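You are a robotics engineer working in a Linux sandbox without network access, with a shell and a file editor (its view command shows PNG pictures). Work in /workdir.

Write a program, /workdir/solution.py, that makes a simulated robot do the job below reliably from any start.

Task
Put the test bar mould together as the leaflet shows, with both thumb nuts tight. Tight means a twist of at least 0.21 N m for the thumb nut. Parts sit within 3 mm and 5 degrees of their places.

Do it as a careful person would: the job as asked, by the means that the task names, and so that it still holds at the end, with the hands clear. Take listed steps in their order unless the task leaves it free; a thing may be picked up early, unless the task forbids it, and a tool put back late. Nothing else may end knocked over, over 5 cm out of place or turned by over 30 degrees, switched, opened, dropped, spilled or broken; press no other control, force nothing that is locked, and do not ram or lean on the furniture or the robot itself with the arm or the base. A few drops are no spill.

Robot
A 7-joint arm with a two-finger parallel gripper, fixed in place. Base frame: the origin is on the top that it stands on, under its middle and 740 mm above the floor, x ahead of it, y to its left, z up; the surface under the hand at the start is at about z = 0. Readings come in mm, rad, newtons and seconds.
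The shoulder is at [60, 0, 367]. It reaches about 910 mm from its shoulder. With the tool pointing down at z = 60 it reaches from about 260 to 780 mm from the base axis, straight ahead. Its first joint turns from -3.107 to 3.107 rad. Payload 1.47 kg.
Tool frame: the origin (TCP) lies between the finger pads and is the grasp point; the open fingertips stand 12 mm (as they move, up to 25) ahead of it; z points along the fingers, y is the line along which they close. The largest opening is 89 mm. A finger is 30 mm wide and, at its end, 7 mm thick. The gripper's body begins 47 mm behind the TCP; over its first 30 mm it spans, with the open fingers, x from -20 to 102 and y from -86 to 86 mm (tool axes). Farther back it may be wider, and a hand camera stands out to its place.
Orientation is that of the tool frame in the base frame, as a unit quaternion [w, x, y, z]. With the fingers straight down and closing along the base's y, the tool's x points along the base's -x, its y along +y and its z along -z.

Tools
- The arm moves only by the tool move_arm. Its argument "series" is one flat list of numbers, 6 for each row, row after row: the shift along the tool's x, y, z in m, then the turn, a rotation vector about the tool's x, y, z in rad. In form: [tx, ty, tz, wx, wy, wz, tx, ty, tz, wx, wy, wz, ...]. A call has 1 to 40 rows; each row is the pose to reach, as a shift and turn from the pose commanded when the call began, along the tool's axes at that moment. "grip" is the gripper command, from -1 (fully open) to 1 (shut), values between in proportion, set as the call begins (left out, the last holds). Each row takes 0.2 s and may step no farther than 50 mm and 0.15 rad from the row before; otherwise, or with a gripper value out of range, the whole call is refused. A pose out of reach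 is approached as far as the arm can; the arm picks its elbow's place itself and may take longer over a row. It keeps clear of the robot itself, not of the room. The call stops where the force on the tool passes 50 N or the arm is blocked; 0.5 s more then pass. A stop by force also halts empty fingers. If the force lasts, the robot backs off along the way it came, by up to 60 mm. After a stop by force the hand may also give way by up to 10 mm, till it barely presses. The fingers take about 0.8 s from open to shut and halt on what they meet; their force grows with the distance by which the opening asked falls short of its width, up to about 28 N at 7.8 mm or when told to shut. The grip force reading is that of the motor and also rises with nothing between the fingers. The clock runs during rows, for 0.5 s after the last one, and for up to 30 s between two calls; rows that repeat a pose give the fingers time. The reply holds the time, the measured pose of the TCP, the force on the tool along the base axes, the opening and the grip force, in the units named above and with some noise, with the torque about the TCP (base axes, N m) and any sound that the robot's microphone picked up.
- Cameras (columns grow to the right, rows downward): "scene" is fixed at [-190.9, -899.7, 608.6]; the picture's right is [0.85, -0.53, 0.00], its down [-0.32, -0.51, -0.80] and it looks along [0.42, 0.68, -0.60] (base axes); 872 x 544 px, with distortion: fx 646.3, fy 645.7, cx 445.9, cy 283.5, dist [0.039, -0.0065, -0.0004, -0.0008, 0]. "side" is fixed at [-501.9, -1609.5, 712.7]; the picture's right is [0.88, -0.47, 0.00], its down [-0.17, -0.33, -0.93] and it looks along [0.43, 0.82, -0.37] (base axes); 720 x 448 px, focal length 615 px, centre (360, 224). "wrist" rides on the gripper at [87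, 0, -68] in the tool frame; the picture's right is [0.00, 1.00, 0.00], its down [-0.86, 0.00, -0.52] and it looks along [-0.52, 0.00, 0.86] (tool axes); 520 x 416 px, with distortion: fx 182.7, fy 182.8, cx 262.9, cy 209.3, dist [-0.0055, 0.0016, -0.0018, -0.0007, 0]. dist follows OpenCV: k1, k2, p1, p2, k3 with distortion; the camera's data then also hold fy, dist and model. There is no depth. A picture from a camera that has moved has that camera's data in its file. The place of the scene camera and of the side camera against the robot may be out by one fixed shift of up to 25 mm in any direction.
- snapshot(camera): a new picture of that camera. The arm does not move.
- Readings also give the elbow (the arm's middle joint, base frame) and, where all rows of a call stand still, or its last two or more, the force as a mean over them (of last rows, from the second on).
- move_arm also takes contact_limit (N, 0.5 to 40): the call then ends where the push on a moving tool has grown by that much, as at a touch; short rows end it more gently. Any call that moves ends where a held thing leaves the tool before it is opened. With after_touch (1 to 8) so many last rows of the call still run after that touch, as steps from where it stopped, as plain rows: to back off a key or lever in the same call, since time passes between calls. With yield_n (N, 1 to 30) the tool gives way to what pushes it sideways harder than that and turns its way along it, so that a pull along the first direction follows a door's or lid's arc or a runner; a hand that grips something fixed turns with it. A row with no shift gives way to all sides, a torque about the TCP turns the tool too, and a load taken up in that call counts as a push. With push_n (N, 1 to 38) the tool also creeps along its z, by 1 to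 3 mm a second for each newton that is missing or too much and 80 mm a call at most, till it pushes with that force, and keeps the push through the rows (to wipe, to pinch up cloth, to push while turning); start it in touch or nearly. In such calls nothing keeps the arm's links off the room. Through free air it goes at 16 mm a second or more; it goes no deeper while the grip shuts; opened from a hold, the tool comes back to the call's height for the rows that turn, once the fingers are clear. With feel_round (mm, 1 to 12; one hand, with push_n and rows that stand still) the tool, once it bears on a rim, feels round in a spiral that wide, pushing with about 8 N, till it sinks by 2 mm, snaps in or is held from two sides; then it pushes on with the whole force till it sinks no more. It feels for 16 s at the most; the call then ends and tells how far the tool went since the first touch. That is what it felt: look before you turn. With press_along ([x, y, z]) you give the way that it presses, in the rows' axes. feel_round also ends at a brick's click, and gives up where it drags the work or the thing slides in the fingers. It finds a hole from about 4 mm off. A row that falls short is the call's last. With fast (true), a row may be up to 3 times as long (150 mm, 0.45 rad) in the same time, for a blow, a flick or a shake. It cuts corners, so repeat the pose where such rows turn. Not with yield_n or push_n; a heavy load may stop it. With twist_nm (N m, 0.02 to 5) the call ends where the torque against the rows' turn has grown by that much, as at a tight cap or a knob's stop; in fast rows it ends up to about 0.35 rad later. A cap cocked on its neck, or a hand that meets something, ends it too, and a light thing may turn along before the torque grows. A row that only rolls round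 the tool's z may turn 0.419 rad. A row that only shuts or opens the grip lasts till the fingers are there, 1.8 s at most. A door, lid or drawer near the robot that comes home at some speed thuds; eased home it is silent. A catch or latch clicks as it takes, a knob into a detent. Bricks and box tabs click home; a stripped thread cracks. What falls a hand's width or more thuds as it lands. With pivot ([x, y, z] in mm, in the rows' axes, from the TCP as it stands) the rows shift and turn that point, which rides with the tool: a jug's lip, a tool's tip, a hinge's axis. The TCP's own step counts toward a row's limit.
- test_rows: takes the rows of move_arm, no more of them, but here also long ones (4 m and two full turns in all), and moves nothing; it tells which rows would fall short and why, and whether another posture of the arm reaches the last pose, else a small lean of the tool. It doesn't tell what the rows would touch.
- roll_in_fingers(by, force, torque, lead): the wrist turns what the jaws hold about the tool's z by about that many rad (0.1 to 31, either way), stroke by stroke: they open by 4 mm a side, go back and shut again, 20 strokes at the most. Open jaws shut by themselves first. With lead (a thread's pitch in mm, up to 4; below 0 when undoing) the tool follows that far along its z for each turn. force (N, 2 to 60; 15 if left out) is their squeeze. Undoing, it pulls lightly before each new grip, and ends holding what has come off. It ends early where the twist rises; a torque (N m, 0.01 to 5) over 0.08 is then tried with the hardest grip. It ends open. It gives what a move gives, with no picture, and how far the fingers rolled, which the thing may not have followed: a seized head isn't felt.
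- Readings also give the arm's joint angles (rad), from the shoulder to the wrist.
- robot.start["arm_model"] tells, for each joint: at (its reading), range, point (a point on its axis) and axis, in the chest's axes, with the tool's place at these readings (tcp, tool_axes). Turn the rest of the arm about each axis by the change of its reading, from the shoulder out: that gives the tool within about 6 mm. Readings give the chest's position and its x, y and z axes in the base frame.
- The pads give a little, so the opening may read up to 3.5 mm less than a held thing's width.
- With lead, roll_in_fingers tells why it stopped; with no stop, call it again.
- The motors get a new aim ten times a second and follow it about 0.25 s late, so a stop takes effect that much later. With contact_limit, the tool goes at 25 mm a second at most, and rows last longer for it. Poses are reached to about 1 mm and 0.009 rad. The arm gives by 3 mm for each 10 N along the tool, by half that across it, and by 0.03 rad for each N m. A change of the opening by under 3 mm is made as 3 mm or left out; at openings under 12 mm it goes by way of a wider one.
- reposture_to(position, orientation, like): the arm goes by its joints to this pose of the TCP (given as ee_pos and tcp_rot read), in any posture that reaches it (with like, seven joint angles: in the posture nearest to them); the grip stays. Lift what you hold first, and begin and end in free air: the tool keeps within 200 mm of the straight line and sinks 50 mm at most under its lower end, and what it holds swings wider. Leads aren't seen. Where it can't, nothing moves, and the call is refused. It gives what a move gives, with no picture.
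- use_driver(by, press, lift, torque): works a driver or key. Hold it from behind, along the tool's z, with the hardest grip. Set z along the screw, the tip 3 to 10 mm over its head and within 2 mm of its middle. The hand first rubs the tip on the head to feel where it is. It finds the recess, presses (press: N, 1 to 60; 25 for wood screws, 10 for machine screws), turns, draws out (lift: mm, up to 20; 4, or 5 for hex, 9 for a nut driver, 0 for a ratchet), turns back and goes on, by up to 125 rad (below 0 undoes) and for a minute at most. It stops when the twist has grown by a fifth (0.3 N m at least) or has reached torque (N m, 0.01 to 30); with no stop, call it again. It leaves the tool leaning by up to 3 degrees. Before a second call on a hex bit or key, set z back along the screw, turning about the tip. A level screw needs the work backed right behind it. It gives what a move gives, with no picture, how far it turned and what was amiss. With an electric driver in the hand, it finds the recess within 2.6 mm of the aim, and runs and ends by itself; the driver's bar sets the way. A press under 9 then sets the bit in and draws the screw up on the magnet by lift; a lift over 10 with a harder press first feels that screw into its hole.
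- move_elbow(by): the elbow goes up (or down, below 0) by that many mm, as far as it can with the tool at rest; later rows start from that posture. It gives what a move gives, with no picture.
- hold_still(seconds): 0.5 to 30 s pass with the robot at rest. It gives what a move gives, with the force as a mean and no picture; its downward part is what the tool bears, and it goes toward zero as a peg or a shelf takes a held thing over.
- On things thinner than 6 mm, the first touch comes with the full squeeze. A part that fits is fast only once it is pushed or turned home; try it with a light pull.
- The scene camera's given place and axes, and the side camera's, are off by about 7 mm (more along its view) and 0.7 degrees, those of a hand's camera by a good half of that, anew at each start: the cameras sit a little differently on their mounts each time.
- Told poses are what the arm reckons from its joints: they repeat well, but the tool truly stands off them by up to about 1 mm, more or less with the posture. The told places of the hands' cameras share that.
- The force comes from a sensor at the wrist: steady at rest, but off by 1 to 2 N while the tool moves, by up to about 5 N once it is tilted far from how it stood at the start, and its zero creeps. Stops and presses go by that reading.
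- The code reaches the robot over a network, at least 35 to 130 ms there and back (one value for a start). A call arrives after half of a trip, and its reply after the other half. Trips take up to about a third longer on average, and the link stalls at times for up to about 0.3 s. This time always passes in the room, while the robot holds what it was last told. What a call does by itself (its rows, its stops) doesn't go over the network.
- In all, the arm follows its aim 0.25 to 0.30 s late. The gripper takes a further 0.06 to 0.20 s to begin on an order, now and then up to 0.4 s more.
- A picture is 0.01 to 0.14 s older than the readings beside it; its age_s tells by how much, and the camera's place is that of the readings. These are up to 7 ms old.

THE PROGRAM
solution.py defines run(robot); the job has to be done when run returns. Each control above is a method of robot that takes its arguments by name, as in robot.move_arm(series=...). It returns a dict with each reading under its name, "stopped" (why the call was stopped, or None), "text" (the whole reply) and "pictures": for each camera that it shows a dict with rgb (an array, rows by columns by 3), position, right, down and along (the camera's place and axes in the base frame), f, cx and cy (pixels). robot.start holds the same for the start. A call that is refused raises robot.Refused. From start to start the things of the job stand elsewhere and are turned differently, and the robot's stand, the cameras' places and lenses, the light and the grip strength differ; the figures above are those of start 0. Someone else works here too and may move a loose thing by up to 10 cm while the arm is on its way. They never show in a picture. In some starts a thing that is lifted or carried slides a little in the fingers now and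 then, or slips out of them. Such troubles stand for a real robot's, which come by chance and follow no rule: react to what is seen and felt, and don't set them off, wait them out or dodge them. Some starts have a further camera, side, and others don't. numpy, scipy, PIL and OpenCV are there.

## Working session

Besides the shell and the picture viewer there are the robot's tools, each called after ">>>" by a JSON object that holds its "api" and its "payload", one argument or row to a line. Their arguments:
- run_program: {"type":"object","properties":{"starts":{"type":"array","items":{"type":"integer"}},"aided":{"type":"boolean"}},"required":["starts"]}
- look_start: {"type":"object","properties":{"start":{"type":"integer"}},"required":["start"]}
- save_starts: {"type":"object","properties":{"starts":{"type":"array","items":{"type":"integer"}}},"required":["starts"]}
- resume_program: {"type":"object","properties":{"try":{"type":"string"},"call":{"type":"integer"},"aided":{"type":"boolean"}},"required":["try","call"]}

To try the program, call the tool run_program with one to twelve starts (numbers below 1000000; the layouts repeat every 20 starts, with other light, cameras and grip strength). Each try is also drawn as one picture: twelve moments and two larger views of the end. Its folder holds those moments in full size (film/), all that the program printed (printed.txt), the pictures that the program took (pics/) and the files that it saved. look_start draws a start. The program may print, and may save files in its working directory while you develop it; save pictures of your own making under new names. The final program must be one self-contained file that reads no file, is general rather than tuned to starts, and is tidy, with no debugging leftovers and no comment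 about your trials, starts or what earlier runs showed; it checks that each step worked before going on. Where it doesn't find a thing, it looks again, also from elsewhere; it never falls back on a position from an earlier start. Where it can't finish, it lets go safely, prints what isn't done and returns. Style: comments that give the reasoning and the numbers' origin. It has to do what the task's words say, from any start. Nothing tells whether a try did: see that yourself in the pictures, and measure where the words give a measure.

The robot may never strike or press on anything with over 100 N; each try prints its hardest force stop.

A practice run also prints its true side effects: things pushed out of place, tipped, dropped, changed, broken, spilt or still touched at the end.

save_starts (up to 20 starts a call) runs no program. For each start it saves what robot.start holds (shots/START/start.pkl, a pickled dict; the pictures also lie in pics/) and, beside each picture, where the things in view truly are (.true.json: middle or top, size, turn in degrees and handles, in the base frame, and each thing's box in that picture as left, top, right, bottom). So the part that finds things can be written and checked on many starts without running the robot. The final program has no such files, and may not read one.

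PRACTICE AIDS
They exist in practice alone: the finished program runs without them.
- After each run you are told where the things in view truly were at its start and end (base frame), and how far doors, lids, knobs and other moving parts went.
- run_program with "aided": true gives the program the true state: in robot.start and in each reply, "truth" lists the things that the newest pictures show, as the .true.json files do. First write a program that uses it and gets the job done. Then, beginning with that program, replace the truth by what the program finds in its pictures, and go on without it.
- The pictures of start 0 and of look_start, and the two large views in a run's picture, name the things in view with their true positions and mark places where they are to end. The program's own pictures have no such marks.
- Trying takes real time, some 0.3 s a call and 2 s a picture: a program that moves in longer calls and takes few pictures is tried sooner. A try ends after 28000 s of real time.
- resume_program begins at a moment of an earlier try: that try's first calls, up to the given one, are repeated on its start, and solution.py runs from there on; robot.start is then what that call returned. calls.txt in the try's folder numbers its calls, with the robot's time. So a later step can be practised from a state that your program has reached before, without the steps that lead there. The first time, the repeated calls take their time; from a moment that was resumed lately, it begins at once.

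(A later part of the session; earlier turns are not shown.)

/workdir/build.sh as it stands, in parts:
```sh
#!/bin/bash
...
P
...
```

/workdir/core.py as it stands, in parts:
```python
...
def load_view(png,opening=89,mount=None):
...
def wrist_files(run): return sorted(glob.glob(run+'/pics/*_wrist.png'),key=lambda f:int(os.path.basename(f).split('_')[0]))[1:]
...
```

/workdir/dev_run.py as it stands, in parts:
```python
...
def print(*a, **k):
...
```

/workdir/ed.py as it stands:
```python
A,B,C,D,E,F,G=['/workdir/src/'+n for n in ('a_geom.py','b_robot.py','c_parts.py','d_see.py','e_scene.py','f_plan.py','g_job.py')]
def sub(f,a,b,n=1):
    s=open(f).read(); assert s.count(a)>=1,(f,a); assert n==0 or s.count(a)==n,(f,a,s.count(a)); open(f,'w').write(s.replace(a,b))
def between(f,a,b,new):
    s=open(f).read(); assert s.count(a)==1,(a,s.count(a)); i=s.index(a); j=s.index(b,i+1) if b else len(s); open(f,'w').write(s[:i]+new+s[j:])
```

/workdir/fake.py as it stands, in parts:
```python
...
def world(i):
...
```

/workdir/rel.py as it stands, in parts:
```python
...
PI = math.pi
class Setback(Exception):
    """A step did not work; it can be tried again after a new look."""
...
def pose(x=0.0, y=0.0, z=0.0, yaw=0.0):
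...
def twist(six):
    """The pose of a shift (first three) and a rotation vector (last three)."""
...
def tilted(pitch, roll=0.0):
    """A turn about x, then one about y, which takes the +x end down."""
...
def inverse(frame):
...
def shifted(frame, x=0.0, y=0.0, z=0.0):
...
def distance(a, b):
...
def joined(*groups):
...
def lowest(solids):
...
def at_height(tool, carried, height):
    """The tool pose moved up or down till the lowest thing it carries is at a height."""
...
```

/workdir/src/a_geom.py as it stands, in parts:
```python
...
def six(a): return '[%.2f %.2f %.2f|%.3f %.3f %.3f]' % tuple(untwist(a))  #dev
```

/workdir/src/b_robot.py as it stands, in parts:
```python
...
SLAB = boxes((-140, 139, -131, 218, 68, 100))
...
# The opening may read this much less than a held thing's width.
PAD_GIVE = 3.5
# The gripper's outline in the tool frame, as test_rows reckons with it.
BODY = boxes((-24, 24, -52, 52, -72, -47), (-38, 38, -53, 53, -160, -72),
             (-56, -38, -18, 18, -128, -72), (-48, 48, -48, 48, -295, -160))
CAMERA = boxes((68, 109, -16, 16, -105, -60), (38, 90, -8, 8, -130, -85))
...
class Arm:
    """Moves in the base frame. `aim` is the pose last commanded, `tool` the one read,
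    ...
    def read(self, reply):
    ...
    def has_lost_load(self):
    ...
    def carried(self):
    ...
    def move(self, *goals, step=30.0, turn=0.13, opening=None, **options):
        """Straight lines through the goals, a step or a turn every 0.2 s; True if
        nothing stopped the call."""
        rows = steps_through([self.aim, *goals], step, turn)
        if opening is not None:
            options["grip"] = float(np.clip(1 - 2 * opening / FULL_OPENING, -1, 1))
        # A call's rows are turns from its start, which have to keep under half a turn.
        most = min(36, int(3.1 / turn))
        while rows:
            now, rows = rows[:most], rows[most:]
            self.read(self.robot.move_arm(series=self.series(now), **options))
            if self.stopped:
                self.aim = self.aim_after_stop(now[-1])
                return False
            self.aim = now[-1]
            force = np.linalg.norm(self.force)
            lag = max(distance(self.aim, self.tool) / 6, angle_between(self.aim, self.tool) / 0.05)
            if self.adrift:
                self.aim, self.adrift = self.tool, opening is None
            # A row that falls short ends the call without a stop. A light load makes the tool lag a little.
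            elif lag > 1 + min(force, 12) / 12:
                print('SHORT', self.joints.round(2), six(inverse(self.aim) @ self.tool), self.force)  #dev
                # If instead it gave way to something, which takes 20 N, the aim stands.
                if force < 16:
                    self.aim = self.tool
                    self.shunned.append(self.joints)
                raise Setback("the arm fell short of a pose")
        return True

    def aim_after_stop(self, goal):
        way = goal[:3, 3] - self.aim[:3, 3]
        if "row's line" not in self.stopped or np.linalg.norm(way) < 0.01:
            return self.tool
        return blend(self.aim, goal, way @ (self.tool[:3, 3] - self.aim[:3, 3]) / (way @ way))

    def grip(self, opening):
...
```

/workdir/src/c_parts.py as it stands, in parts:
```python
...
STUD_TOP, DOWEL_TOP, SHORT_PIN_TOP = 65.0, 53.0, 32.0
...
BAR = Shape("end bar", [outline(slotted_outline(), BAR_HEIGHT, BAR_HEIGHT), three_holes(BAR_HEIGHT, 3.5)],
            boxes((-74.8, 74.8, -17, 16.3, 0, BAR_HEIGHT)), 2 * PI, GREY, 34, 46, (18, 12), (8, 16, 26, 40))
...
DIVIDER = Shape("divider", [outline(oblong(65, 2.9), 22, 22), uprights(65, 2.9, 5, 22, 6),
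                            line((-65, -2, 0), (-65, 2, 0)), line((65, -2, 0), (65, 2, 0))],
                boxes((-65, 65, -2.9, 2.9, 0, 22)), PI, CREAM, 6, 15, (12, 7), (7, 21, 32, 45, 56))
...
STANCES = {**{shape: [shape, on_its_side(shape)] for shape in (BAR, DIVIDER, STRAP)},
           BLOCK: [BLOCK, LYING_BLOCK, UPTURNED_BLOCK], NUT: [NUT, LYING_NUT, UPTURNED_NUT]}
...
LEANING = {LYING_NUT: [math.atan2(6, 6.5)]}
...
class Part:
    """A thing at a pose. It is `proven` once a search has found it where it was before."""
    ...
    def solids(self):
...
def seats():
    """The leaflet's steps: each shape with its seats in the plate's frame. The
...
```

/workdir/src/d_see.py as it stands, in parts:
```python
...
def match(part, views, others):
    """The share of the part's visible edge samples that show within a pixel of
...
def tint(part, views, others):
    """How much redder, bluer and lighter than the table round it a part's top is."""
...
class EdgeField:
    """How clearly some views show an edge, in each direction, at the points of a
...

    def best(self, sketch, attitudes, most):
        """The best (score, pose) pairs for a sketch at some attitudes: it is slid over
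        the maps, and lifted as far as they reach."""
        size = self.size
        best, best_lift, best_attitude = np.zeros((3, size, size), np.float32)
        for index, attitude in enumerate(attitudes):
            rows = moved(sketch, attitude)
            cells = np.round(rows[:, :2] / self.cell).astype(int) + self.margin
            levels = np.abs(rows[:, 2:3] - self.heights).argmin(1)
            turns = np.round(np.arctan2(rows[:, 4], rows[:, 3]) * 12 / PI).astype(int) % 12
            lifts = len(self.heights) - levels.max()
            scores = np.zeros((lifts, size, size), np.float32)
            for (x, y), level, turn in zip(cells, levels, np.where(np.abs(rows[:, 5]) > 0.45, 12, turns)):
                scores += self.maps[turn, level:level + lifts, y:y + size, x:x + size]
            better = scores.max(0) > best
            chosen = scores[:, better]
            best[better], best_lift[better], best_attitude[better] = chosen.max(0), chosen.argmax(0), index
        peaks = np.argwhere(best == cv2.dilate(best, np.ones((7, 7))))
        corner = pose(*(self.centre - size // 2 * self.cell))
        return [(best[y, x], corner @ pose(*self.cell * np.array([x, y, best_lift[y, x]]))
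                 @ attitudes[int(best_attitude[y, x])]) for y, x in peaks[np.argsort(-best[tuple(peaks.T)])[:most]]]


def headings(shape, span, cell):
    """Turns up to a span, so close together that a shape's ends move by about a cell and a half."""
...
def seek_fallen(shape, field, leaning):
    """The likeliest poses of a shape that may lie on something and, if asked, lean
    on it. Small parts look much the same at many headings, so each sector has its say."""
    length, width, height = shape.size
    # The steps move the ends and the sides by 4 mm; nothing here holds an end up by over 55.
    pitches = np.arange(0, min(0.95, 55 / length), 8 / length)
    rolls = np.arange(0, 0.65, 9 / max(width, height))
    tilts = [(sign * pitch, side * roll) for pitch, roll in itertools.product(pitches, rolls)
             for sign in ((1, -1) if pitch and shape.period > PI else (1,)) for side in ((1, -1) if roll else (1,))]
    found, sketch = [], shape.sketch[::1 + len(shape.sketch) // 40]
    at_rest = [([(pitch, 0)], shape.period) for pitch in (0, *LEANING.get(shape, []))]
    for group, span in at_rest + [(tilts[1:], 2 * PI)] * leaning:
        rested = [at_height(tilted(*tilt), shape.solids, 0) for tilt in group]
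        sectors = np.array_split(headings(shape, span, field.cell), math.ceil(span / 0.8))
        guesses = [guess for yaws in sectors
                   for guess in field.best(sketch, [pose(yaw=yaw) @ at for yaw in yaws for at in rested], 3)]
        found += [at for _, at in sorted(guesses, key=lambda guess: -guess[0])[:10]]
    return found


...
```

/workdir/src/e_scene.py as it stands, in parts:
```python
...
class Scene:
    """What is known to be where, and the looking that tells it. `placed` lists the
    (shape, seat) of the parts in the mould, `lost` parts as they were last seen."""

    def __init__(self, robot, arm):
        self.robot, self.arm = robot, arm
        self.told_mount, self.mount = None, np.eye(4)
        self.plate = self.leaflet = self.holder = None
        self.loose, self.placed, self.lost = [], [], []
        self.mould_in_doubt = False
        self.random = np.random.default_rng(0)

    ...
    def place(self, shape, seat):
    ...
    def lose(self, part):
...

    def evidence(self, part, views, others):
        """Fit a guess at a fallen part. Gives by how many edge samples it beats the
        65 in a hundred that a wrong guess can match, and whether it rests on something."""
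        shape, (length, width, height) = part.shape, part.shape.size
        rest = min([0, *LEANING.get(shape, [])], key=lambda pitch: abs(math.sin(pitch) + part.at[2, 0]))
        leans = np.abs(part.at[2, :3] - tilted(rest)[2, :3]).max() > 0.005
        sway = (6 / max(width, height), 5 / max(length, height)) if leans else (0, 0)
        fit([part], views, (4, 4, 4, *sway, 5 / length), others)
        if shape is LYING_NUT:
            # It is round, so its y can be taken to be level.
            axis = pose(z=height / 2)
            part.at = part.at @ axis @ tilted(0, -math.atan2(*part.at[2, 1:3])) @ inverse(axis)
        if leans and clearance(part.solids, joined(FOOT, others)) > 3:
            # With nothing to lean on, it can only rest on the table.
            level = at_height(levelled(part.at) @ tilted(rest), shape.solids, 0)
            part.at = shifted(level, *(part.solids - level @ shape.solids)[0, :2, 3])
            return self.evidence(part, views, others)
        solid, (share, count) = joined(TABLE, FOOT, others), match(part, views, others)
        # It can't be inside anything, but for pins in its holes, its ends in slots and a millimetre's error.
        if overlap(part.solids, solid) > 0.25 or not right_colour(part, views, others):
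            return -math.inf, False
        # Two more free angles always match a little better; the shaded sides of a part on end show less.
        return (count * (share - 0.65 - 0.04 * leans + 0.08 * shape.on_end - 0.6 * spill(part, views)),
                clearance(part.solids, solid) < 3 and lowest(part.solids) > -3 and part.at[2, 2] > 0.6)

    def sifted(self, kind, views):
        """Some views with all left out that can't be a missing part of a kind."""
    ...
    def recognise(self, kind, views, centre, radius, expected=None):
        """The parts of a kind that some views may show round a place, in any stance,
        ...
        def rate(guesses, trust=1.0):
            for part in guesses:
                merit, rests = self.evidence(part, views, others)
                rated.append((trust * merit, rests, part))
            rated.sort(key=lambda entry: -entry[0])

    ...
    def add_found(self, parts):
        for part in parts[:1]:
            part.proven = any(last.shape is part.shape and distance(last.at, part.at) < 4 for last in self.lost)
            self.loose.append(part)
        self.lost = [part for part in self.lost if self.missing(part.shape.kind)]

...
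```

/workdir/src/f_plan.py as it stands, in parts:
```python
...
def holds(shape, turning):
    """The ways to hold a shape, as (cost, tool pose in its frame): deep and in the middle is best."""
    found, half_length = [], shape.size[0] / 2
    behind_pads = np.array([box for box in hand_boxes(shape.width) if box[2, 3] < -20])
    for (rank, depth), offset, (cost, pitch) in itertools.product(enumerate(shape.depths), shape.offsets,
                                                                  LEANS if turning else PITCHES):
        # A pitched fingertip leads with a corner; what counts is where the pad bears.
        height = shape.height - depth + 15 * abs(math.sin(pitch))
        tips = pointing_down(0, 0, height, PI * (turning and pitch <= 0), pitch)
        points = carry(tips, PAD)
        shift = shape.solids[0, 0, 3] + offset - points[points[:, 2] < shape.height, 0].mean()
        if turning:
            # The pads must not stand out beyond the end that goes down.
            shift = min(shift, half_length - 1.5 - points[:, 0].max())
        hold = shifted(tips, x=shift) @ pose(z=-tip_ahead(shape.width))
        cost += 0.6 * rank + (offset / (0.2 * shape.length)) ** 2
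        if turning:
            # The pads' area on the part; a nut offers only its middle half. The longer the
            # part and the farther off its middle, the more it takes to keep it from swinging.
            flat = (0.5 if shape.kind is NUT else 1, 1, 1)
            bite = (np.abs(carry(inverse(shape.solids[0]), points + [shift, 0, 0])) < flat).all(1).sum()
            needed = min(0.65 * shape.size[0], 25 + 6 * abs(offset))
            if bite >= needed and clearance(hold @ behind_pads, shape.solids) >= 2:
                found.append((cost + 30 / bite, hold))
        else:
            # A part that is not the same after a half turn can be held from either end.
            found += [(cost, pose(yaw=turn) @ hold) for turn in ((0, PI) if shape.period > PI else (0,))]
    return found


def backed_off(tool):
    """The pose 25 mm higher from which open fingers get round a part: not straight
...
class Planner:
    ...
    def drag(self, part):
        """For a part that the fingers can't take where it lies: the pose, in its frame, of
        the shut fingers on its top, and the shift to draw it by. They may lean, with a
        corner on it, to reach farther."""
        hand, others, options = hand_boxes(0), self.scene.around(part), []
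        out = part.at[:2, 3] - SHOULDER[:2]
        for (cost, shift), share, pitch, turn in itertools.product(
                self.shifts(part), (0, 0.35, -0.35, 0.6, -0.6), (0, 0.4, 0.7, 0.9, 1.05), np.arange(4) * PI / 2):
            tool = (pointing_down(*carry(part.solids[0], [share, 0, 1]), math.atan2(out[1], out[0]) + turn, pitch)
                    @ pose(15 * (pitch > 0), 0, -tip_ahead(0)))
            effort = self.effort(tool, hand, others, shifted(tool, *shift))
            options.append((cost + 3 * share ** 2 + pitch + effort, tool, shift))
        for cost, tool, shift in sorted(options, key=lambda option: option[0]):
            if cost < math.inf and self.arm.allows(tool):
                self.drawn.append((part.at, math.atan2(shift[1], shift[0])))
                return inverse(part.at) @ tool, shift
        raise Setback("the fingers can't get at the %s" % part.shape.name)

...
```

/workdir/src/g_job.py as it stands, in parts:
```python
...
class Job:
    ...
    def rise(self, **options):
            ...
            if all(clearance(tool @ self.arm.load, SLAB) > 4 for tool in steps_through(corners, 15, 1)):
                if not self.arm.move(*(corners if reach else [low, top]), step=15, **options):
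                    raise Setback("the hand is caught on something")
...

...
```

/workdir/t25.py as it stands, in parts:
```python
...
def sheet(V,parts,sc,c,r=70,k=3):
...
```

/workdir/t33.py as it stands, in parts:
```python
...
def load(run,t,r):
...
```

```bash
cd /workdir; cat > e1.py <<'E'
from ed import *
sub(B,'''    def aim_after_stop(self, goal):''','''    def wriggle(self, *goals, **options):
        """As move(). Folded tight, the arm can get in its own way; then its elbow is
        moved, with the tool at rest, and it tries again. Near the top of its arc,
        15 mm of height swing the elbow well aside."""
        for by in (-15, 100, -30):
            try:
                if self.move(*goals, **options) or "robot's body" not in self.stopped:
                    return not self.stopped
            except Setback:
                if self.has_lost_load() or np.linalg.norm(self.force) > GIVE_WAY:
                    raise
            print('! elbow', by, self.joints.round(2))  #dev
            self.read(self.robot.move_elbow(by=by))
        raise Setback("the arm is in its own way")

    def aim_after_stop(self, goal):''')
sub(B,'''                # If instead it gave way to something, which takes 20 N, the aim stands.
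                if force < 16:''','''                # If instead it gave way to something, the aim stands.
                if force < GIVE_WAY:''')
sub(B,'''PAD_GIVE = 3.5
''','''PAD_GIVE = 3.5
# The arm gives 3 mm for each 10 N, so it lags by 6 mm at about 20 N; less the sensor's error.
GIVE_WAY = 16.0
''')
sub(G,"if not self.arm.move(*(corners if reach else [low, top]), step=15, **options):","if not self.arm.wriggle(*(corners if reach else [low, top]), step=15, **options):")
E
python e1.py; cat t26.py; cat src/c_parts.py | sed -n 1,223p | grep -n -i -B1 -A6 "divider\|LEANING" | head -120; time python t64.py
```

```text
from t33 import *
def debug(sc,kind,V,c,radius=115,top=6,extra=[]):
    others=joined(SLAB,sc.solids()); out=[]; V=sc.sifted(kind,V)
    field=EdgeField(V,np.array(c[:2],float),radius,kind.radius+25,np.arange(0,100,3.),others,3)
    for shape,at in [(s,at) for s in STANCES[kind] for at in seek_fallen(s,field,True)]+extra:
            p=Part(shape,at); e=sc.evidence(p,V,others)[0]; sh,n=match(p,V,others); solid=joined(TABLE,FOOT,others)
            out.append((n*(sh-.55)+1000*any(at is a for _,a in extra),'%s %s -> %s e%.0f sh%.2f n%d gap%.1f low%.1f ov%.2f'%(shape.name[:14],at[:3,3].round(),six(p.at),e,sh,n,clearance(p.solids,solid),lowest(p.solids),overlap(p.solids,solid)),tint(p,V,others),p))
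    out.sort(key=lambda o:-o[0])
    for o in out[:top]: print(o[1],o[2])
    return [o[3] for o in out]
if __name__=='__main__':
    sc,kind,c,V=load('032_start16',98.7,'recognise end bar [261. 162.]')
    debug(sc,kind,V,c,extra=[(BAR,twist([264.38,158.73,15.46,-0.557,0.052,0.169]))])
    # the divider that stood on end
    run='runs/032_start9'; S=state(run,771.2); sc=scene_of(S); i=pic_index(run,946.5)
    V=[st_view(run,S,k,33) for k in range(i-4,i-1)]; E=SH['divider on end']
    R=debug(sc,DIVIDER,V,(350,-350),extra=[(E,pose(350,-350,0,y)) for y in (0,PI/2)],top=5)
    cv2.imwrite('v/a.png',sheet(V,R[:1],sc,(350,-350,65),110,2))
123-DOWELS = list(itertools.product((-STUD_X, STUD_X), (-DOWEL_Y, DOWEL_Y)))
124:# Against the beige table, steel is a little blue; so are the dividers, and lighter too.
125-GREY, CREAM = ((-0.14, 0.03), (0.04, 0.25)), ((-0.14, 0.05), (0.0, 0.2), (0.0, 2))
126-BLUE, RED, BRASS = ((-2, -0.2), (0.3, 2)), ((0.45, 3), (-0.4, 0.3)), ((-0.08, 0.3), (-1.2, -0.2))
127-# Colours that tell a part by themselves: the hue (the angle from redder towards bluer), its
128-# spread and the least strength. The nearest other colour, the wooden holder's, has a hue of -0.9.
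129-VIVID = {BLUE: (2.3, 0.5, 0.4), RED: (0.0, 0.45, 0.35), BRASS: (-1.5, 0.35, 0.27)}
130-PLATE = Shape("base plate", [outline(oblong(105, 80), PLATE_TOP, PLATE_TOP)],
--
136-              boxes((-74.8, 74.8, -17, 17, 0, 10)), PI, BLUE, 34, 46, (8.3,), (8, 16, 26, 40, 55))
137:DIVIDER = Shape("divider", [outline(oblong(65, 2.9), 22, 22), uprights(65, 2.9, 5, 22, 6),
138-                            line((-65, -2, 0), (-65, 2, 0)), line((65, -2, 0), (65, 2, 0))],
139-                boxes((-65, 65, -2.9, 2.9, 0, 22)), PI, CREAM, 6, 15, (12, 7), (7, 21, 32, 45, 56))
140-BLOCK = Shape("stop block", [outline(oblong(9, 9), 38, 38, 3), outline(oblong(9, 9), 0, 0, 3), uprights(9, 9, 0, 38)],
141-              boxes((-9, 9, -9, 9, 0, 38)), PI / 2, RED, 18, 30, (13.5, 9, 28), (4, 7))
142:# The shallowest hold is for a nut whose head rests on two dividers.
143-NUT = Shape("thumb nut", [ring(0, 0, 18, 13.35, 28, 12), ring(0, 0, 18, 2.9)],
144-            boxes((-12, 12, -12, 12, 0, 18)), PI / 6, BRASS, 27, 40, (12, 16, 9), (5, 9))
145:HOLDER = Shape("divider holder", [outline(oblong(50, 85), 19, 19)],
146-               boxes((-50, 50, -85, 85, 0, HOLDER_FLOOR), (-50, -40, -85, 85, 0, 19), (40, 50, -85, 85, 0, 19)), PI)
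147:# Any straight edge in the room resembles one divider, but not the row in the holder.
148-IN_HOLDER = [pose(0, k * HOLDER_PITCH, HOLDER_FLOOR) for k in (0, -1, 1, -2, 2)]
149:ROW = Shape("row of dividers", [np.vstack([moved(edges, at) for at in IN_HOLDER])
150:                                for edges in np.split(DIVIDER.edges, [len(DIVIDER.sketch)])],
151:            joined(*[at @ DIVIDER.solids for at in IN_HOLDER]), PI, CREAM)
152-# The leaflet is a 420 x 302 mm card that leans back at 60 degrees on a 193 mm foot; its
153-# origin is on the table under the middle of its lower edge, y away from the reader.
154-LEAFLET_FACE = tilted(0, PI / 3)
155-LEAFLET_CORNERS = carry(LEAFLET_FACE, [(-210, 4, 0), (210, 4, 0), (210, 306, 0), (-210, 306, 0)])
156-LEAFLET = Shape("leaflet", [np.vstack([line(a, b, 0, 20 if a[2] == b[2] else 35) for a, b in
157-                                       zip(LEAFLET_CORNERS, np.roll(LEAFLET_CORNERS, 1, 0))])],
--
178-UPTURNED_BLOCK = Tipped("upturned stop block", LYING_BLOCK, PI / 2, (34, 26, 14), marks=[ring(0, 0, 38, 3.3)])
179:# A nut is a head, 27 by 12 mm, on a collar, 14 by 6 mm. Its rim sinks 7 mm between two dividers.
180-LYING_NUT = Tipped("thumb nut on its rim", NUT, 2 * PI, (23, 20, 15), (3,),
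181-                   edges=[np.vstack([across(x, 13.5, ring(0, 0, 0, r, round(2 * r))) for x, r in rings])
182-                          for rings in ([(-9, 13.5), (3, 13.5), (9, 7)], [(-9, 3.2), (9, 3.2)])],
183-                   solids=boxes((-9, 3, -11, 11, 2.5, 24.5), (-9, 3, -3, 3, 0, 27), (3, 9, -6, 6, 7.5, 19.5)))
184-UPTURNED_NUT = Tipped("upturned thumb nut", LYING_NUT, PI / 6, (11, 9),
185-                      edges=[ring(0, 0, 12, 13.5, 28, 12), ring(0, 0, 18, 7, 14, 6), ring(0, 0, 18, 3.2)],
--
187-# The ways in which each kind can come to lie after a fall.
188:STANCES = {**{shape: [shape, on_its_side(shape)] for shape in (BAR, DIVIDER, STRAP)},
189-           BLOCK: [BLOCK, LYING_BLOCK, UPTURNED_BLOCK], NUT: [NUT, LYING_NUT, UPTURNED_NUT]}
190:FLAT_DIVIDER = STANCES[DIVIDER][1]
191:# The pitch at which a stance can also rest: a nut leaning on its rim and collar.
192:LEANING = {LYING_NUT: [math.atan2(6, 6.5)]}
193-# Where else a thing may be when its outline fits roughly: the other way round, or
194:# the dividers with one edge taken for the other.
195-MISTAKES = {BAR: [pose(yaw=PI)], LYING_BLOCK: [pose(yaw=PI)], ROW: [pose(0, y) for y in (-6, -3, 3, 6)]}
196-
197-
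198-class Part:
199-    """A thing at a pose. It is `proven` once a search has found it where it was before."""
200-
--
218-    return [(BAR, [pose(x, 0, PLATE_TOP, yaw) for x, yaw in ends]),
219:            (DIVIDER, [pose(0, k * SLOT_PITCH, PLATE_TOP) for k in range(-2, 3)]),
220-            (BLOCK, [pose(x, y, PLATE_TOP) for x, y in SHORT_PINS]),
221-            (STRAP, [pose(x, 0, on_bars, yaw) for x, yaw in ends]),
222-            (NUT, [pose(x, 0, STRAP_TOP) for x, _ in ends])]
223-
['307', '309', '312', '316', '322', '324', '331', '335', '341', '344', '348', '353']
[5.12 -0.00 3.24|-0.009 0.012 -0.005] (240.5,-49.8,0.0|-90.0)
divider [ 254. -236.   13.] -> [254.64 -237.65 12.88|-0.173 -0.154 -1.693] e33 sh0.89 n161 gap-0.4 low-0.3 ov0.00 [-0.037  0.051  0.381]
divider [ 254. -236.   13.] -> [255.11 -234.64 12.60|0.187 0.123 -1.702] e-69 sh0.17 n132 gap-6.2 low-0.1 ov0.09 [-0.011  0.024  0.099]
divider [ 248. -233.   16.] -> [243.92 -235.66 17.77|0.339 0.590 1.318] e17 sh0.82 n134 gap2.4 low2.4 ov0.00 [-0.019  0.036  0.07 ]
divider on its [ 323. -164.   31.] -> [321.65 -161.50 31.66|-0.410 0.448 -1.595] e-inf sh0.82 n97 gap-1.9 low25.6 ov0.00 [-0.005  0.056 -0.181]
divider [ 320. -161.   16.] -> [314.99 -163.13 16.83|-0.406 0.435 -1.615] e-inf sh0.86 n80 gap-2.8 low15.1 ov0.00 [-0.016  0.045 -0.191]
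divider on its [ 290. -179.   51.] -> [288.86 -177.63 50.79|0.294 0.486 0.899] e9 sh0.79 n89 gap-3.1 low27.8 ov0.02 [-0.025  0.068  0.099]
recognise divider [ 254. -236.] 3 [('21', 'divider', '0.84', '[243.95 -236.25 17.60|0.318 0.578 1.334]')]
divider [ 254. -236.   13.] -> [255.77 -237.59 12.70|-0.139 -0.195 -1.688] e26 sh0.82 n193 gap-0.8 low-0.8 ov0.00 [-0.038  0.048  0.45 ]
divider [ 254. -236.   13.] -> [255.23 -236.00 13.42|0.164 0.136 -1.673] e-64 sh0.29 n163 gap-4.9 low1.2 ov0.06 [-0.017  0.023  0.282]
divider on its [ 368. -275.   71.] -> [374.65 -277.57 0.79|-0.000 -0.000 -1.698] e7 sh0.83 n40 gap-8.3 low0.8 ov0.16 [-0.029  0.064  0.342]
divider [ 368. -332.   11.] -> [365.54 -331.15 12.25|-0.549 0.607 -1.543] e-5 sh0.64 n96 gap-4.2 low9.3 ov0.18 [-0.03   0.057  0.134]
divider [ 368. -332.   13.] -> [365.02 -330.77 12.76|0.616 0.564 1.433] e-8 sh0.60 n96 gap-3.7 low10.1 ov0.15 [-0.026  0.062  0.169]
divider on its [ 239. -143.    0.] -> [238.96 -142.39 -3.23|0.000 -0.000 -0.003] e-inf sh1.00 n2 gap-3.2 low-3.2 ov1.00 [nan nan nan]
recognise divider [ 254. -236.] 3 [('13', 'ts side', '0.95', '[376.94 -283.03 0.00|-0.000 -0.000 -1.649]'), ('13', 'ts side', '0.94', '[377.47 -275.05 0.07|-0.000 -0.000 -1.650]')]
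real	0m50.310s
user	0m51.150s
sys	0m0.276s
```

```bash
cd /workdir; ./build.sh >/dev/null; head -12 fake.py | head -5; cat core.py | head -8; cat > t65.py <<'E'
from fake import *
from t25 import sheet
import time
run='runs/054_start234'; F=wrist_files(run)
r,j=world(14); sc=j.scene; sc.holder.at=pose(158,-289,0,math.radians(-107))
S=seats(); [sc.place(BAR,s) for s in S[0][1]]; [sc.place(DIVIDER,s) for s in S[1][1][:3]]
sc.loose=[p for p in sc.loose if p.shape not in (BAR,DIVIDER)]+[Part(DIVIDER,pose(158,-289,11.5,math.radians(-107)))]
sc.mount,sc.plate.at,L=pickle.load(open('t64.pkl','rb'))
for p,(n,at) in zip(sc.loose,L): p.at=at
V=[load_view(f,15,sc.mount) for f in F[-6:]]
true=twist([254.64,-237.65,12.88,-0.173,-0.154,-1.693])
if __name__=='__main__':
  for W in (V[:3],V[3:]):
    others=joined(SLAB,sc.solids()); W=sc.sifted(DIVIDER,W)
    field=EdgeField(W,np.array([254.,-236]),115,DIVIDER.radius+25,np.arange(0,100,3.),others,3)
    sk=DIVIDER.sketch[::1+len(DIVIDER.sketch)//40]; print(len(sk),len(DIVIDER.sketch))
    for pitch,roll in ((0.19,0),(0.126,0),(0.25,0),(0.19,.41),(0.19,-.41)):
        G=field.best(sk,[pose(yaw=y)@at_height(tilted(pitch,roll),DIVIDER.solids,0) for y in np.arange(-1.8,-1.6,0.066)],3)
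        print(pitch,roll,[('%.1f'%s,six(a)) for s,a in G[:2]])
    t=time.process_time(); G=seek_fallen(DIVIDER,field,True); print(time.process_time()-t)
    for a in G[10:]: print(six(a))
    length=130; tl=[(p,r) for p in np.arange(0,55/130,8/130) for r in (0,.41,-.41)][1:]
    rested=[at_height(tilted(*t),DIVIDER.solids,0) for t in tl]
    print(sorted(round(float(s),1) for yaws in np.array_split(headings(DIVIDER,2*PI,3),8) for s,a in field.best(sk,[pose(yaw=y)@at for y in yaws for at in rested],3))[::-1])
E
time python t65.py
```

```text
from core import *
import sys,time,io
class Fake:
    class Refused(Exception): pass
    def __init__(s,i):
import glob,pickle
for _f in sorted(glob.glob('/workdir/src/[a-y]_*.py')): exec(compile(open(_f).read(),_f,'exec'))
np.set_printoptions(precision=3,suppress=True,linewidth=170)
def overlay(view,parts,others=None,sc=2,crop=None):
    im=cv2.resize(view.rgb[:,:,::-1],None,fx=sc,fy=sc,interpolation=cv2.INTER_CUBIC)
    m=cv2.resize(view.clear,None,fx=sc,fy=sc,interpolation=cv2.INTER_NEAREST)
    cs,_=cv2.findContours(m,cv2.RETR_LIST,cv2.CHAIN_APPROX_NONE); cv2.drawContours(im,cs,-1,(255,0,255),1)
    for p in parts:
34 68
0.19 0 [('16.9', '[296.00 -251.00 63.28|0.165 0.140 -1.728]'), ('16.6', '[296.00 -236.00 66.28|0.165 0.140 -1.728]')]
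0.126 0 [('17.6', '[287.00 -254.00 68.17|0.113 0.090 -1.797]'), ('17.3', '[281.00 -188.00 41.17|0.101 0.098 -1.600]')]
0.25 0 [('15.9', '[296.00 -257.00 61.08|0.200 0.194 -1.593]'), ('15.4', '[284.00 -188.00 55.08|0.225 0.178 -1.789]')]
0.19 0.41 [('16.0', '[308.00 -245.00 67.41|0.462 -0.235 -1.805]'), ('15.4', '[173.00 -284.00 13.41|0.465 -0.217 -1.740]')]
0.19 -0.41 [('17.0', '[287.00 -248.00 67.41|-0.137 0.488 -1.663]'), ('16.9', '[365.00 -236.00 31.41|-0.152 0.479 -1.598]')]
3.347883183
[248.00 -233.00 16.07|0.207 0.437 1.356]
[317.00 -170.00 17.15|-0.275 0.365 -1.517]
[284.00 -185.00 37.07|0.256 0.394 1.091]
[269.00 -218.00 44.15|0.294 0.339 1.385]
[311.00 -182.00 20.15|-0.275 0.365 -1.517]
[338.00 -152.00 16.15|0.306 -0.345 -1.663]
[311.00 -179.00 21.12|-0.239 0.400 -1.437]
[140.00 -176.00 19.96|-0.386 0.623 3.037]
[299.00 -137.00 61.96|0.308 0.370 0.612]
[266.00 -185.00 48.12|-0.239 0.400 -1.437]
[22.7, 22.3, 22.2, 22.2, 21.9, 21.7, 21.6, 20.8, 20.3, 20.3, 20.2, 19.4, 19.3, 19.3, 18.9, 18.7, 18.7, 18.3, 18.3, 18.2, 18.1, 18.0, 17.4, 16.8]
34 68
0.19 0 [('16.2', '[260.00 -224.00 12.28|0.171 0.136 -1.794]'), ('16.1', '[257.00 -236.00 12.28|0.171 0.136 -1.794]')]
0.126 0 [('17.5', '[254.00 -227.00 8.17|0.113 0.090 -1.797]'), ('16.3', '[359.00 -272.00 38.17|0.101 0.098 -1.600]')]
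0.25 0 [('16.1', '[260.00 -215.00 25.08|0.208 0.189 -1.658]'), ('15.7', '[257.00 -233.00 16.08|0.217 0.184 -1.724]')]
0.19 0.41 [('16.4', '[266.00 -239.00 13.41|0.465 -0.217 -1.740]'), ('15.9', '[269.00 -215.00 19.41|0.462 -0.235 -1.805]')]
0.19 -0.41 [('17.3', '[350.00 -266.00 43.41|-0.166 0.470 -1.534]'), ('17.0', '[368.00 -323.00 13.41|-0.166 0.470 -1.534]')]
2.7125924579999996
[248.00 -236.00 16.07|0.193 0.448 1.422]
[251.00 -194.00 59.15|0.294 0.339 1.385]
[368.00 -332.00 11.15|-0.265 0.377 -1.584]
[281.00 -230.00 4.15|-0.306 -0.345 1.663]
[368.00 -296.00 14.15|-0.275 0.365 -1.517]
[368.00 -329.00 13.15|0.330 0.304 1.464]
[269.00 -200.00 58.15|0.306 -0.345 -1.663]
[365.00 -296.00 18.12|-0.239 0.400 -1.437]
[368.00 -314.00 15.12|-0.239 0.400 -1.437]
[362.00 -329.00 47.79|-0.215 0.480 -0.928]
[23.0, 21.2, 19.6, 19.4, 19.2, 19.2, 19.2, 18.7, 18.6, 18.5, 18.5, 18.3, 18.3, 18.3, 18.3, 18.2, 17.9, 17.9, 17.7, 17.6, 16.8, 15.9, 15.8, 15.7]
real	0m17.023s
user	0m16.640s
sys	0m0.555s
```

```bash
cd /workdir; cat > e2.py <<'E'
from ed import *
sub(D,'''    def best(self, sketch, attitudes, most):
        """The best (score, pose) pairs for a sketch at some attitudes: it is slid over
        the maps, and lifted as far as they reach."""''','''    def best(self, sketch, attitudes, most, lifted=True):
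        """The best (score, pose) pairs for a sketch at some attitudes: it is slid over
        the maps and, if asked, lifted as far as they reach."""''')
sub(D,"lifts = len(self.heights) - levels.max()","lifts = len(self.heights) - levels.max() if lifted else 1")
between(D,"    at_rest = [([(pitch, 0)], shape.period)","    return found\n\n\ndef mount_by",'''    at_rest = [([(pitch, 0)], shape.period, True) for pitch in (0, *LEANING.get(shape, []))]
    # Clutter matches best high up and aslant, so the plain case of one end on the table has its own say.
    propped = [(pitch, roll) for pitch, roll in tilts if pitch and not roll]
    for group, span, lifted in at_rest + [(tilts[1:], 2 * PI, True), (propped, 2 * PI, False)] * leaning:
        rested = [at_height(tilted(*tilt), shape.solids, 0) for tilt in group]
        sectors = np.array_split(headings(shape, span, field.cell), math.ceil(span / 0.8))
        guesses = [guess for yaws in sectors if group
                   for guess in field.best(sketch, [pose(yaw=yaw) @ at for yaw in yaws for at in rested], 3, lifted)]
        found += [at for _, at in sorted(guesses, key=lambda guess: -guess[0])[:10]]
''')
E
python e2.py; cat > t66.py <<'E'
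from t65 import *
for W in (V[:3],V[3:]):
    for c in ((254.,-236),(225,-255)):
        t=time.process_time()
        sc.recognise(DIVIDER,W,np.array(c),115,Part(DIVIDER,pose(*c,85,-1.7))); print(time.process_time()-t)
print([(s.name,s.size) for v in STANCES.values() for s in v])
E
time python t66.py; cat t43.py
```

```text
recognise divider [ 254. -236.] 3 [('35', 'divider', '0.91', '[254.28 -237.07 13.26|-0.102 0.211 1.428]'), ('33', 'divider', '0.92', '[246.23 -236.28 16.60|0.248 0.510 1.355]')]
11.994417725
recognise divider [ 225 -255] 3 [('35', 'divider', '0.91', '[254.85 -237.07 13.09|-0.127 0.186 1.433]'), ('28', 'divider', '0.87', '[245.27 -236.10 17.24|0.294 0.550 1.339]')]
12.465621559999999
recognise divider [ 254. -236.] 3 []
11.338606168000002
recognise divider [ 225 -255] 3 [('13', 'divider', '0.76', '[256.05 -237.89 13.04|-0.196 0.127 1.445]')]
13.374187621000004
[('end bar', (np.float64(149.6), 34, 22.0)), ('end bar on its side', (np.float64(149.6), 22.0, 34)), ('divider', (np.float64(130.0), 6, 22.0)), ('divider on its side', (np.float64(130.0), 22.0, 6)), ('clamp strap', (np.float64(149.6), 34, 10.0)), ('clamp strap on its side', (np.float64(149.6), 10.0, 34)), ('stop block', (np.float64(18.0), 18, 38.0)), ('lying stop block', (38.0, 18, np.float64(18.0))), ('upturned stop block', (np.float64(18.0), 18, 38.0)), ('thumb nut', (27, 27, 18.0)), ('thumb nut on its rim', (18.0, 27, 27)), ('upturned thumb nut', (27, 27, 18.0))]
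from t41 import *
import io,contextlib
for pat in sys.argv[2:]:
  for f in sorted(glob.glob('runs/%s*/rec_*.pkl'%pat),key=lambda f:(f.split('/')[1],float(f.split('_')[-1][:-4]))):
    run,t=f.split('/')[1],float(f.split('_')[-1][:-4]); k=pickle.load(open(f,'rb'))
    if sys.argv[1]!='all' and not any(w in k[0] for w in sys.argv[1].split(',')): continue
    sc,kind,V,c,r,e,T=rec(run,t); t0=time.time(); o=io.StringIO()
    with contextlib.redirect_stdout(o): R=sc.recognise(kind,V,c,r,e)
    s=o.getvalue(); s=re.findall(r"\('(\d+)', '[^']*', '([\d.]+)'",s)
    print(run[4:],t,kind.name[-5:],r,[(list(map(int,t['centre'])),t.get('tilt')) for t in T],'->',R and (R[0].shape.name[:7],R[0].solids[0][:3,3].round().tolist(),int(math.degrees(math.acos(min(1,R[0].at[2,2]))))),s,'%.0fs'%(time.time()-t0),flush=True)
real	0m50.070s
user	0m49.399s
sys	0m0.847s
```

```bash
cd /workdir; cat > t67.py <<'E'
from t65 import *
others=joined(SLAB,sc.solids()); W=sc.sifted(DIVIDER,V[3:])
field=EdgeField(W,np.array([254.,-236]),115,DIVIDER.radius+25,np.arange(0,100,3.),others,3)
P=[]
for a in seek_fallen(DIVIDER,field,True)[10:]+[true,pose(254,-236,13,math.radians(-97))@tilted(.2)]:
    if distance(a,true)<40:
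        p=Part(DIVIDER,a); e=sc.evidence(p,W,others); print(six(a),six(inverse(true)@p.at),e,match(p,W,others),tint(p,W,others)); P.append(p)
cv2.imwrite('v/a.png',sheet(V[3:],P[-2:-1],sc,(254,-236,24),100,3))
E
time python t67.py
```

```text
[248.00 -236.00 16.07|0.193 0.448 1.422] [-6.24 -6.53 -11.70|-0.320 -0.001 -3.118] (-inf, False) (np.float64(0.25031338884530824), np.int64(183)) [ 0.001  0.012 -0.01 ]
[281.00 -230.00 4.15|-0.306 -0.345 1.663] [-8.84 19.31 -10.26|-0.297 0.034 -2.884] (-inf, False) (np.float64(0.27614341558412064), np.int64(215)) [ 0.001 -0.006 -0.17 ]
[257.00 -236.00 11.93|-0.137 0.149 1.482] [-1.02 3.81 -0.77|-0.044 0.165 -3.100] (np.float64(-30.66320068359376), np.True_) (np.float64(0.5177348276202598), np.int64(178)) [-0.033  0.044  0.375]
[254.00 -218.00 4.00|0.056 0.043 -1.824] [-20.44 -0.31 -5.08|0.116 0.227 -0.145] (np.float64(-78.14149932861328), np.True_) (np.float64(0.23034412159639248), np.int64(170)) [-0.02   0.027  0.239]
[269.00 -233.00 4.00|-0.050 0.047 1.621] [-2.77 0.03 -3.90|-0.111 -0.926 -2.788] (-inf, False) (np.float64(0.41553769046313144), np.int64(219)) [ 0.004  0.006 -0.176]
[272.00 -227.00 4.00|0.046 0.050 -1.486] [-8.47 10.24 -7.71|0.023 0.204 0.241] (-inf, False) (np.float64(0.3548829273511005), np.int64(186)) [-0.006  0.017 -0.068]
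[266.00 -218.00 4.00|-0.050 0.047 1.621] [-21.13 10.75 -5.79|-0.213 0.226 -2.978] (np.float64(-49.02709625244141), np.True_) (np.float64(0.3964245733386742), np.int64(167)) [-0.01   0.013  0.007]
[266.00 -203.00 4.00|-0.050 0.047 1.621] [-34.97 -8.43 2.98|-0.118 -0.867 -2.795] (-inf, False) (np.float64(0.43918198454165885), np.int64(167)) [-0.016  0.022 -0.269]
[254.64 -237.65 12.88|-0.173 -0.154 -1.693] [0.09 1.37 0.14|0.054 -0.001 0.002] (np.float64(11.955122070312491), np.True_) (np.float64(0.7519436376700129), np.int64(193)) [-0.039  0.051  0.453]
[254.00 -236.00 13.00|0.169 0.150 -1.687] [-1.14 -0.75 0.35|-0.020 0.405 0.023] (np.float64(-62.16564651489258), np.True_) (np.float64(0.29902109110130454), np.int64(159)) [-0.014  0.029  0.269]
real	0m6.893s
user	0m6.636s
sys	0m0.467s
```

View /workdir/v/a.png

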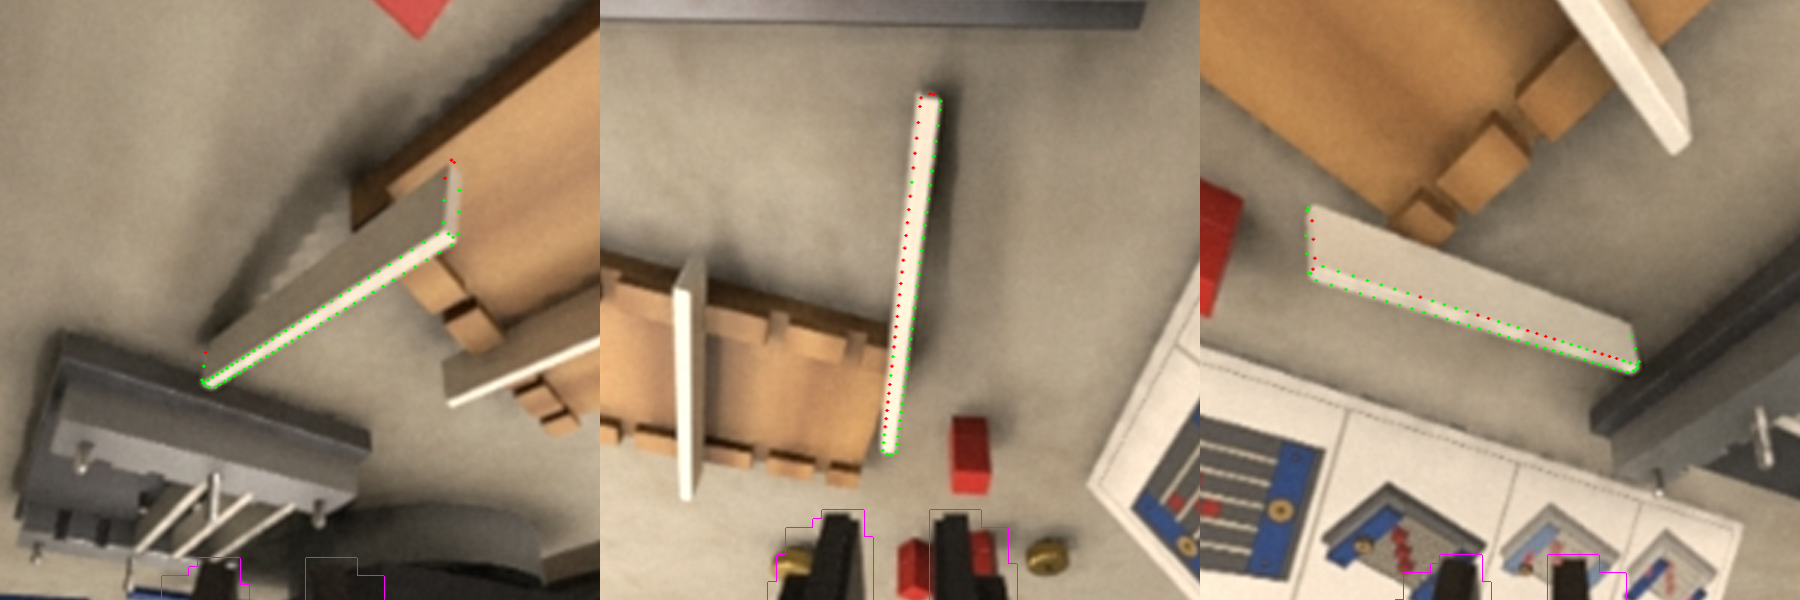

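```bash
cd /workdir; sed -n 196,215p src/c_parts.py; cat > e3.py <<'E'
from ed import *
sub(E,'''    (shape, seat) of the parts in the mould, `lost` parts as they were last seen."""''','''    (shape, seat) of the parts in the mould, `lost` parts as they were last seen, and
    `doubted` the finds that led to nothing."""''')
sub(E,"self.loose, self.placed, self.lost = [], [], []","self.loose, self.placed, self.lost, self.doubted = [], [], [], []")
sub(E,'''    def evidence(self, part, views, others):''','''    def doubt(self, part):
        """A part that can't be got at may lie otherwise, or be some other thing's edge.
        The search goes back to where it was lost, and finds like this one count for less."""
        self.lost += part.clues
        self.lose(part)
        self.doubted.append(part)

    def evidence(self, part, views, others):''')
sub(E,'''                rated.append((trust * merit, rests, part))''','''                doubts = sum(other.shape is part.shape and distance(other.at, part.at) < 40 for other in self.doubted)
                rated.append((trust * 0.6 ** doubts * merit, rests, part))''')
sub(E,'''            self.loose.append(part)
        self.lost = [part''','''            part.clues = [last for last in self.lost if last.shape.kind is part.shape.kind]
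            self.loose.append(part)
        self.lost = [part''')
sub(F,'''        raise Setback("the fingers can't get at the %s" % part.shape.name)''','''        self.scene.doubt(part)
        raise Setback("the fingers can't get at the %s" % part.shape.name)''')
E
python e3.py
```

```text
class Part:
    """A thing at a pose. It is `proven` once a search has found it where it was before."""

    def __init__(self, shape, at):
        self.shape, self.at, self.proven = shape, at, False

    @property
    def solids(self):
        return self.at @ self.shape.solids


def solids_of(parts):
    return joined(*[part.solids for part in parts])


def seats():
    """The leaflet's steps: each shape with its seats in the plate's frame. The
    bars' slots (their +y side) face the middle."""
```

```bash
cd /workdir; python - <<'E'
from ed import *
sub(C,'''    """A thing at a pose. It is `proven` once a search has found it where it was before."""''','''    """A thing at a pose. If a search has found it, `clues` lists the lost parts that were
    sought, and it is `proven` if it lies where one of them did."""''')
sub(C,"self.shape, self.at, self.proven = shape, at, False","self.shape, self.at, self.clues, self.proven = shape, at, [], False")
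E
cat > dev_p.py <<'E'

def run(robot):
    P=builtins.print
    def tell(n): P(n,np.round(arm.joints,2),np.round(arm.tool[:3,3]),np.round(arm.force,1),arm.opening,arm.stopped)
    robot.start.setdefault('arm_model',{'range':RANGE}); arm=Arm(robot); tell('start')
    arm.adrift=True; arm.grip(46); tell('grip')
    low=backed_off(arm.aim); P(arm.wriggle(low,shifted(low,z=40),step=15)); tell('up'); P(open('log.txt').read())
    raise SystemError('probe')
RANGE = [[-3.05433, 3.05433], [-2.02458, 2.05949], [-3.05433, 3.05433], [-0.05236, 3.15905], [-3.05433, 3.05433], [-1.65806, 3.10669], [-3.05433, 3.05433]]
E
./build.sh dev_p.py
```

```text
2419 solution.py
```

>>> {"api": "resume_program", "payload": {
  "try": "054_start218",
  "call": 62,
  "aided": true
}}

```text
start 218: the program crashed; ended at 157 s after 2 calls; force stops 0; side effects: none; picture: runs/057_start218/film.png
truly, at the start (base frame, mm): slotted end bar middle [235.0, -92.0, 11.0], turned -96.0 degrees; clamp strap middle [264.0, 77.0, 5.0], turned -95.0 degrees; slotted end bar middle [285.0, 9.0, 11.0], turned -94.0 degrees; clamp strap middle [234.0, 144.0, 5.0], turned -86.0 degrees; divider strip middle [136.0, -499.0, 23.0], turned -79.0 degrees; divider strip middle [168.0, -493.0, 23.0], turned -79.0 degrees; divider strip middle [199.0, -486.0, 23.0], turned -79.0 degrees; divider strip middle [230.0, -480.0, 23.0], turned -79.0 degrees; divider strip middle [262.0, -473.0, 23.0], turned -79.0 degrees; stop block middle [153.0, -601.0, 19.0], turned -89.0 degrees; stop block middle [236.0, -637.0, 19.0], turned -117.0 degrees; stop block middle [193.0, -630.0, 19.0], turned -112.0 degrees; thumb nut middle [179.0, -687.0, 9.0], turned -80.0 degrees; thumb nut middle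 [377.0, -561.0, 9.0], turned -86.0 degrees; leaflet middle [535.0, -298.0, 133.0], turned -86.0 degrees; mould base plate middle [240.0, -250.0, 33.0], turned -90.0 degrees
truly, at the end (base frame, mm): slotted end bar middle [235.0, -92.0, 11.0], turned -96.0 degrees; clamp strap middle [264.0, 77.0, 5.0], turned -95.0 degrees; slotted end bar middle [241.0, -173.0, 29.0], turned 89.0 degrees; clamp strap middle [234.0, 144.0, 5.0], turned -86.0 degrees; divider strip middle [136.0, -499.0, 23.0], turned -79.0 degrees; divider strip middle [168.0, -493.0, 23.0], turned -79.0 degrees; divider strip middle [199.0, -486.0, 23.0], turned -79.0 degrees; divider strip middle [230.0, -480.0, 23.0], turned -79.0 degrees; divider strip middle [262.0, -473.0, 23.0], turned -79.0 degrees; stop block middle [153.0, -601.0, 19.0], turned -89.0 degrees; stop block middle [236.0, -637.0, 19.0], turned -117.0 degrees; stop block middle [193.0, -630.0, 19.0], turned -112.0 degrees; thumb nut middle [179.0, -687.0, 9.0], turned -80.0 degrees; thumb nut middle [377.0, -561.0, 9.0], turned -86.0 degrees; mould base plate middle [240.0, -250.0, 33.0], turned -90.0 degrees; leaflet middle [535.0, -298.0, 133.0], turned -86.0 degrees
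start [-1.47  0.08  0.92  2.96  1.16  0.01  1.46] [ 248. -175.   83.] [-1.  -0.6 -0.7] 45.6 stopped in row 5: the arm was blocked (arm near the robot's body); the commanded pose is now the measured one
grip [-1.47  0.08  0.92  2.96  1.16  0.01  1.46] [ 247. -175.   83.] [-0.7 -0.4 -0.4] 45.6 None
True
up [-1.3  -0.47  0.7   3.03  0.87  0.51  1.77] [ 247. -175.  149.] [-0.4  0.1 -0.3] 45.6 None
Traceback (most recent call last):
  File "solution.py", line 2417, in run
    low=backed_off(arm.aim); P(arm.wriggle(low,shifted(low,z=40),step=15)); tell('up'); P(open('log.txt').read())
                                                                                          ~~~~^^^^^^^^^^^
FileNotFoundError: [Errno 2] No such file or directory: 'log.txt'
```

```bash
cd /workdir; sort runs/054_start218/printed.txt | uniq -c; cat > dev_p.py <<'E'

def run(robot):
    global print
    P=print=builtins.print
    def tell(n): P(n,np.round(arm.joints,2),np.round(arm.tool[:3,3]),np.round(arm.force,1),arm.opening,arm.stopped)
    robot.start.setdefault('arm_model',{'range':RANGE}); arm=Arm(robot); tell('start')
    _read=arm.read
    def read(r): _read(r); tell('  read')
    arm.read=read
    low=backed_off(arm.aim); top=at_height(low,arm.carried(),max(STUD_TOP+20,lowest(low@arm.carried())))
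    P(low[:3,3],top[:3,3])
    P(arm.wriggle(low,top,step=15,**({'contact_limit':26} if arm.tool[2,3]>75 else {}))); tell('up')
    raise SystemError('probe')
RANGE = [[-3.05433, 3.05433], [-2.02458, 2.05949], [-3.05433, 3.05433], [-0.05236, 3.15905], [-3.05433, 3.05433], [-1.65806, 3.10669], [-3.05433, 3.05433]]
E
./build.sh dev_p.py
```

```text
      1 Not done: the end bars, dividers, stop blocks, clamp straps, thumb nuts (it went wrong twelve times).
     12 Trying again: the arm fell short of a pose
2424 solution.py
```

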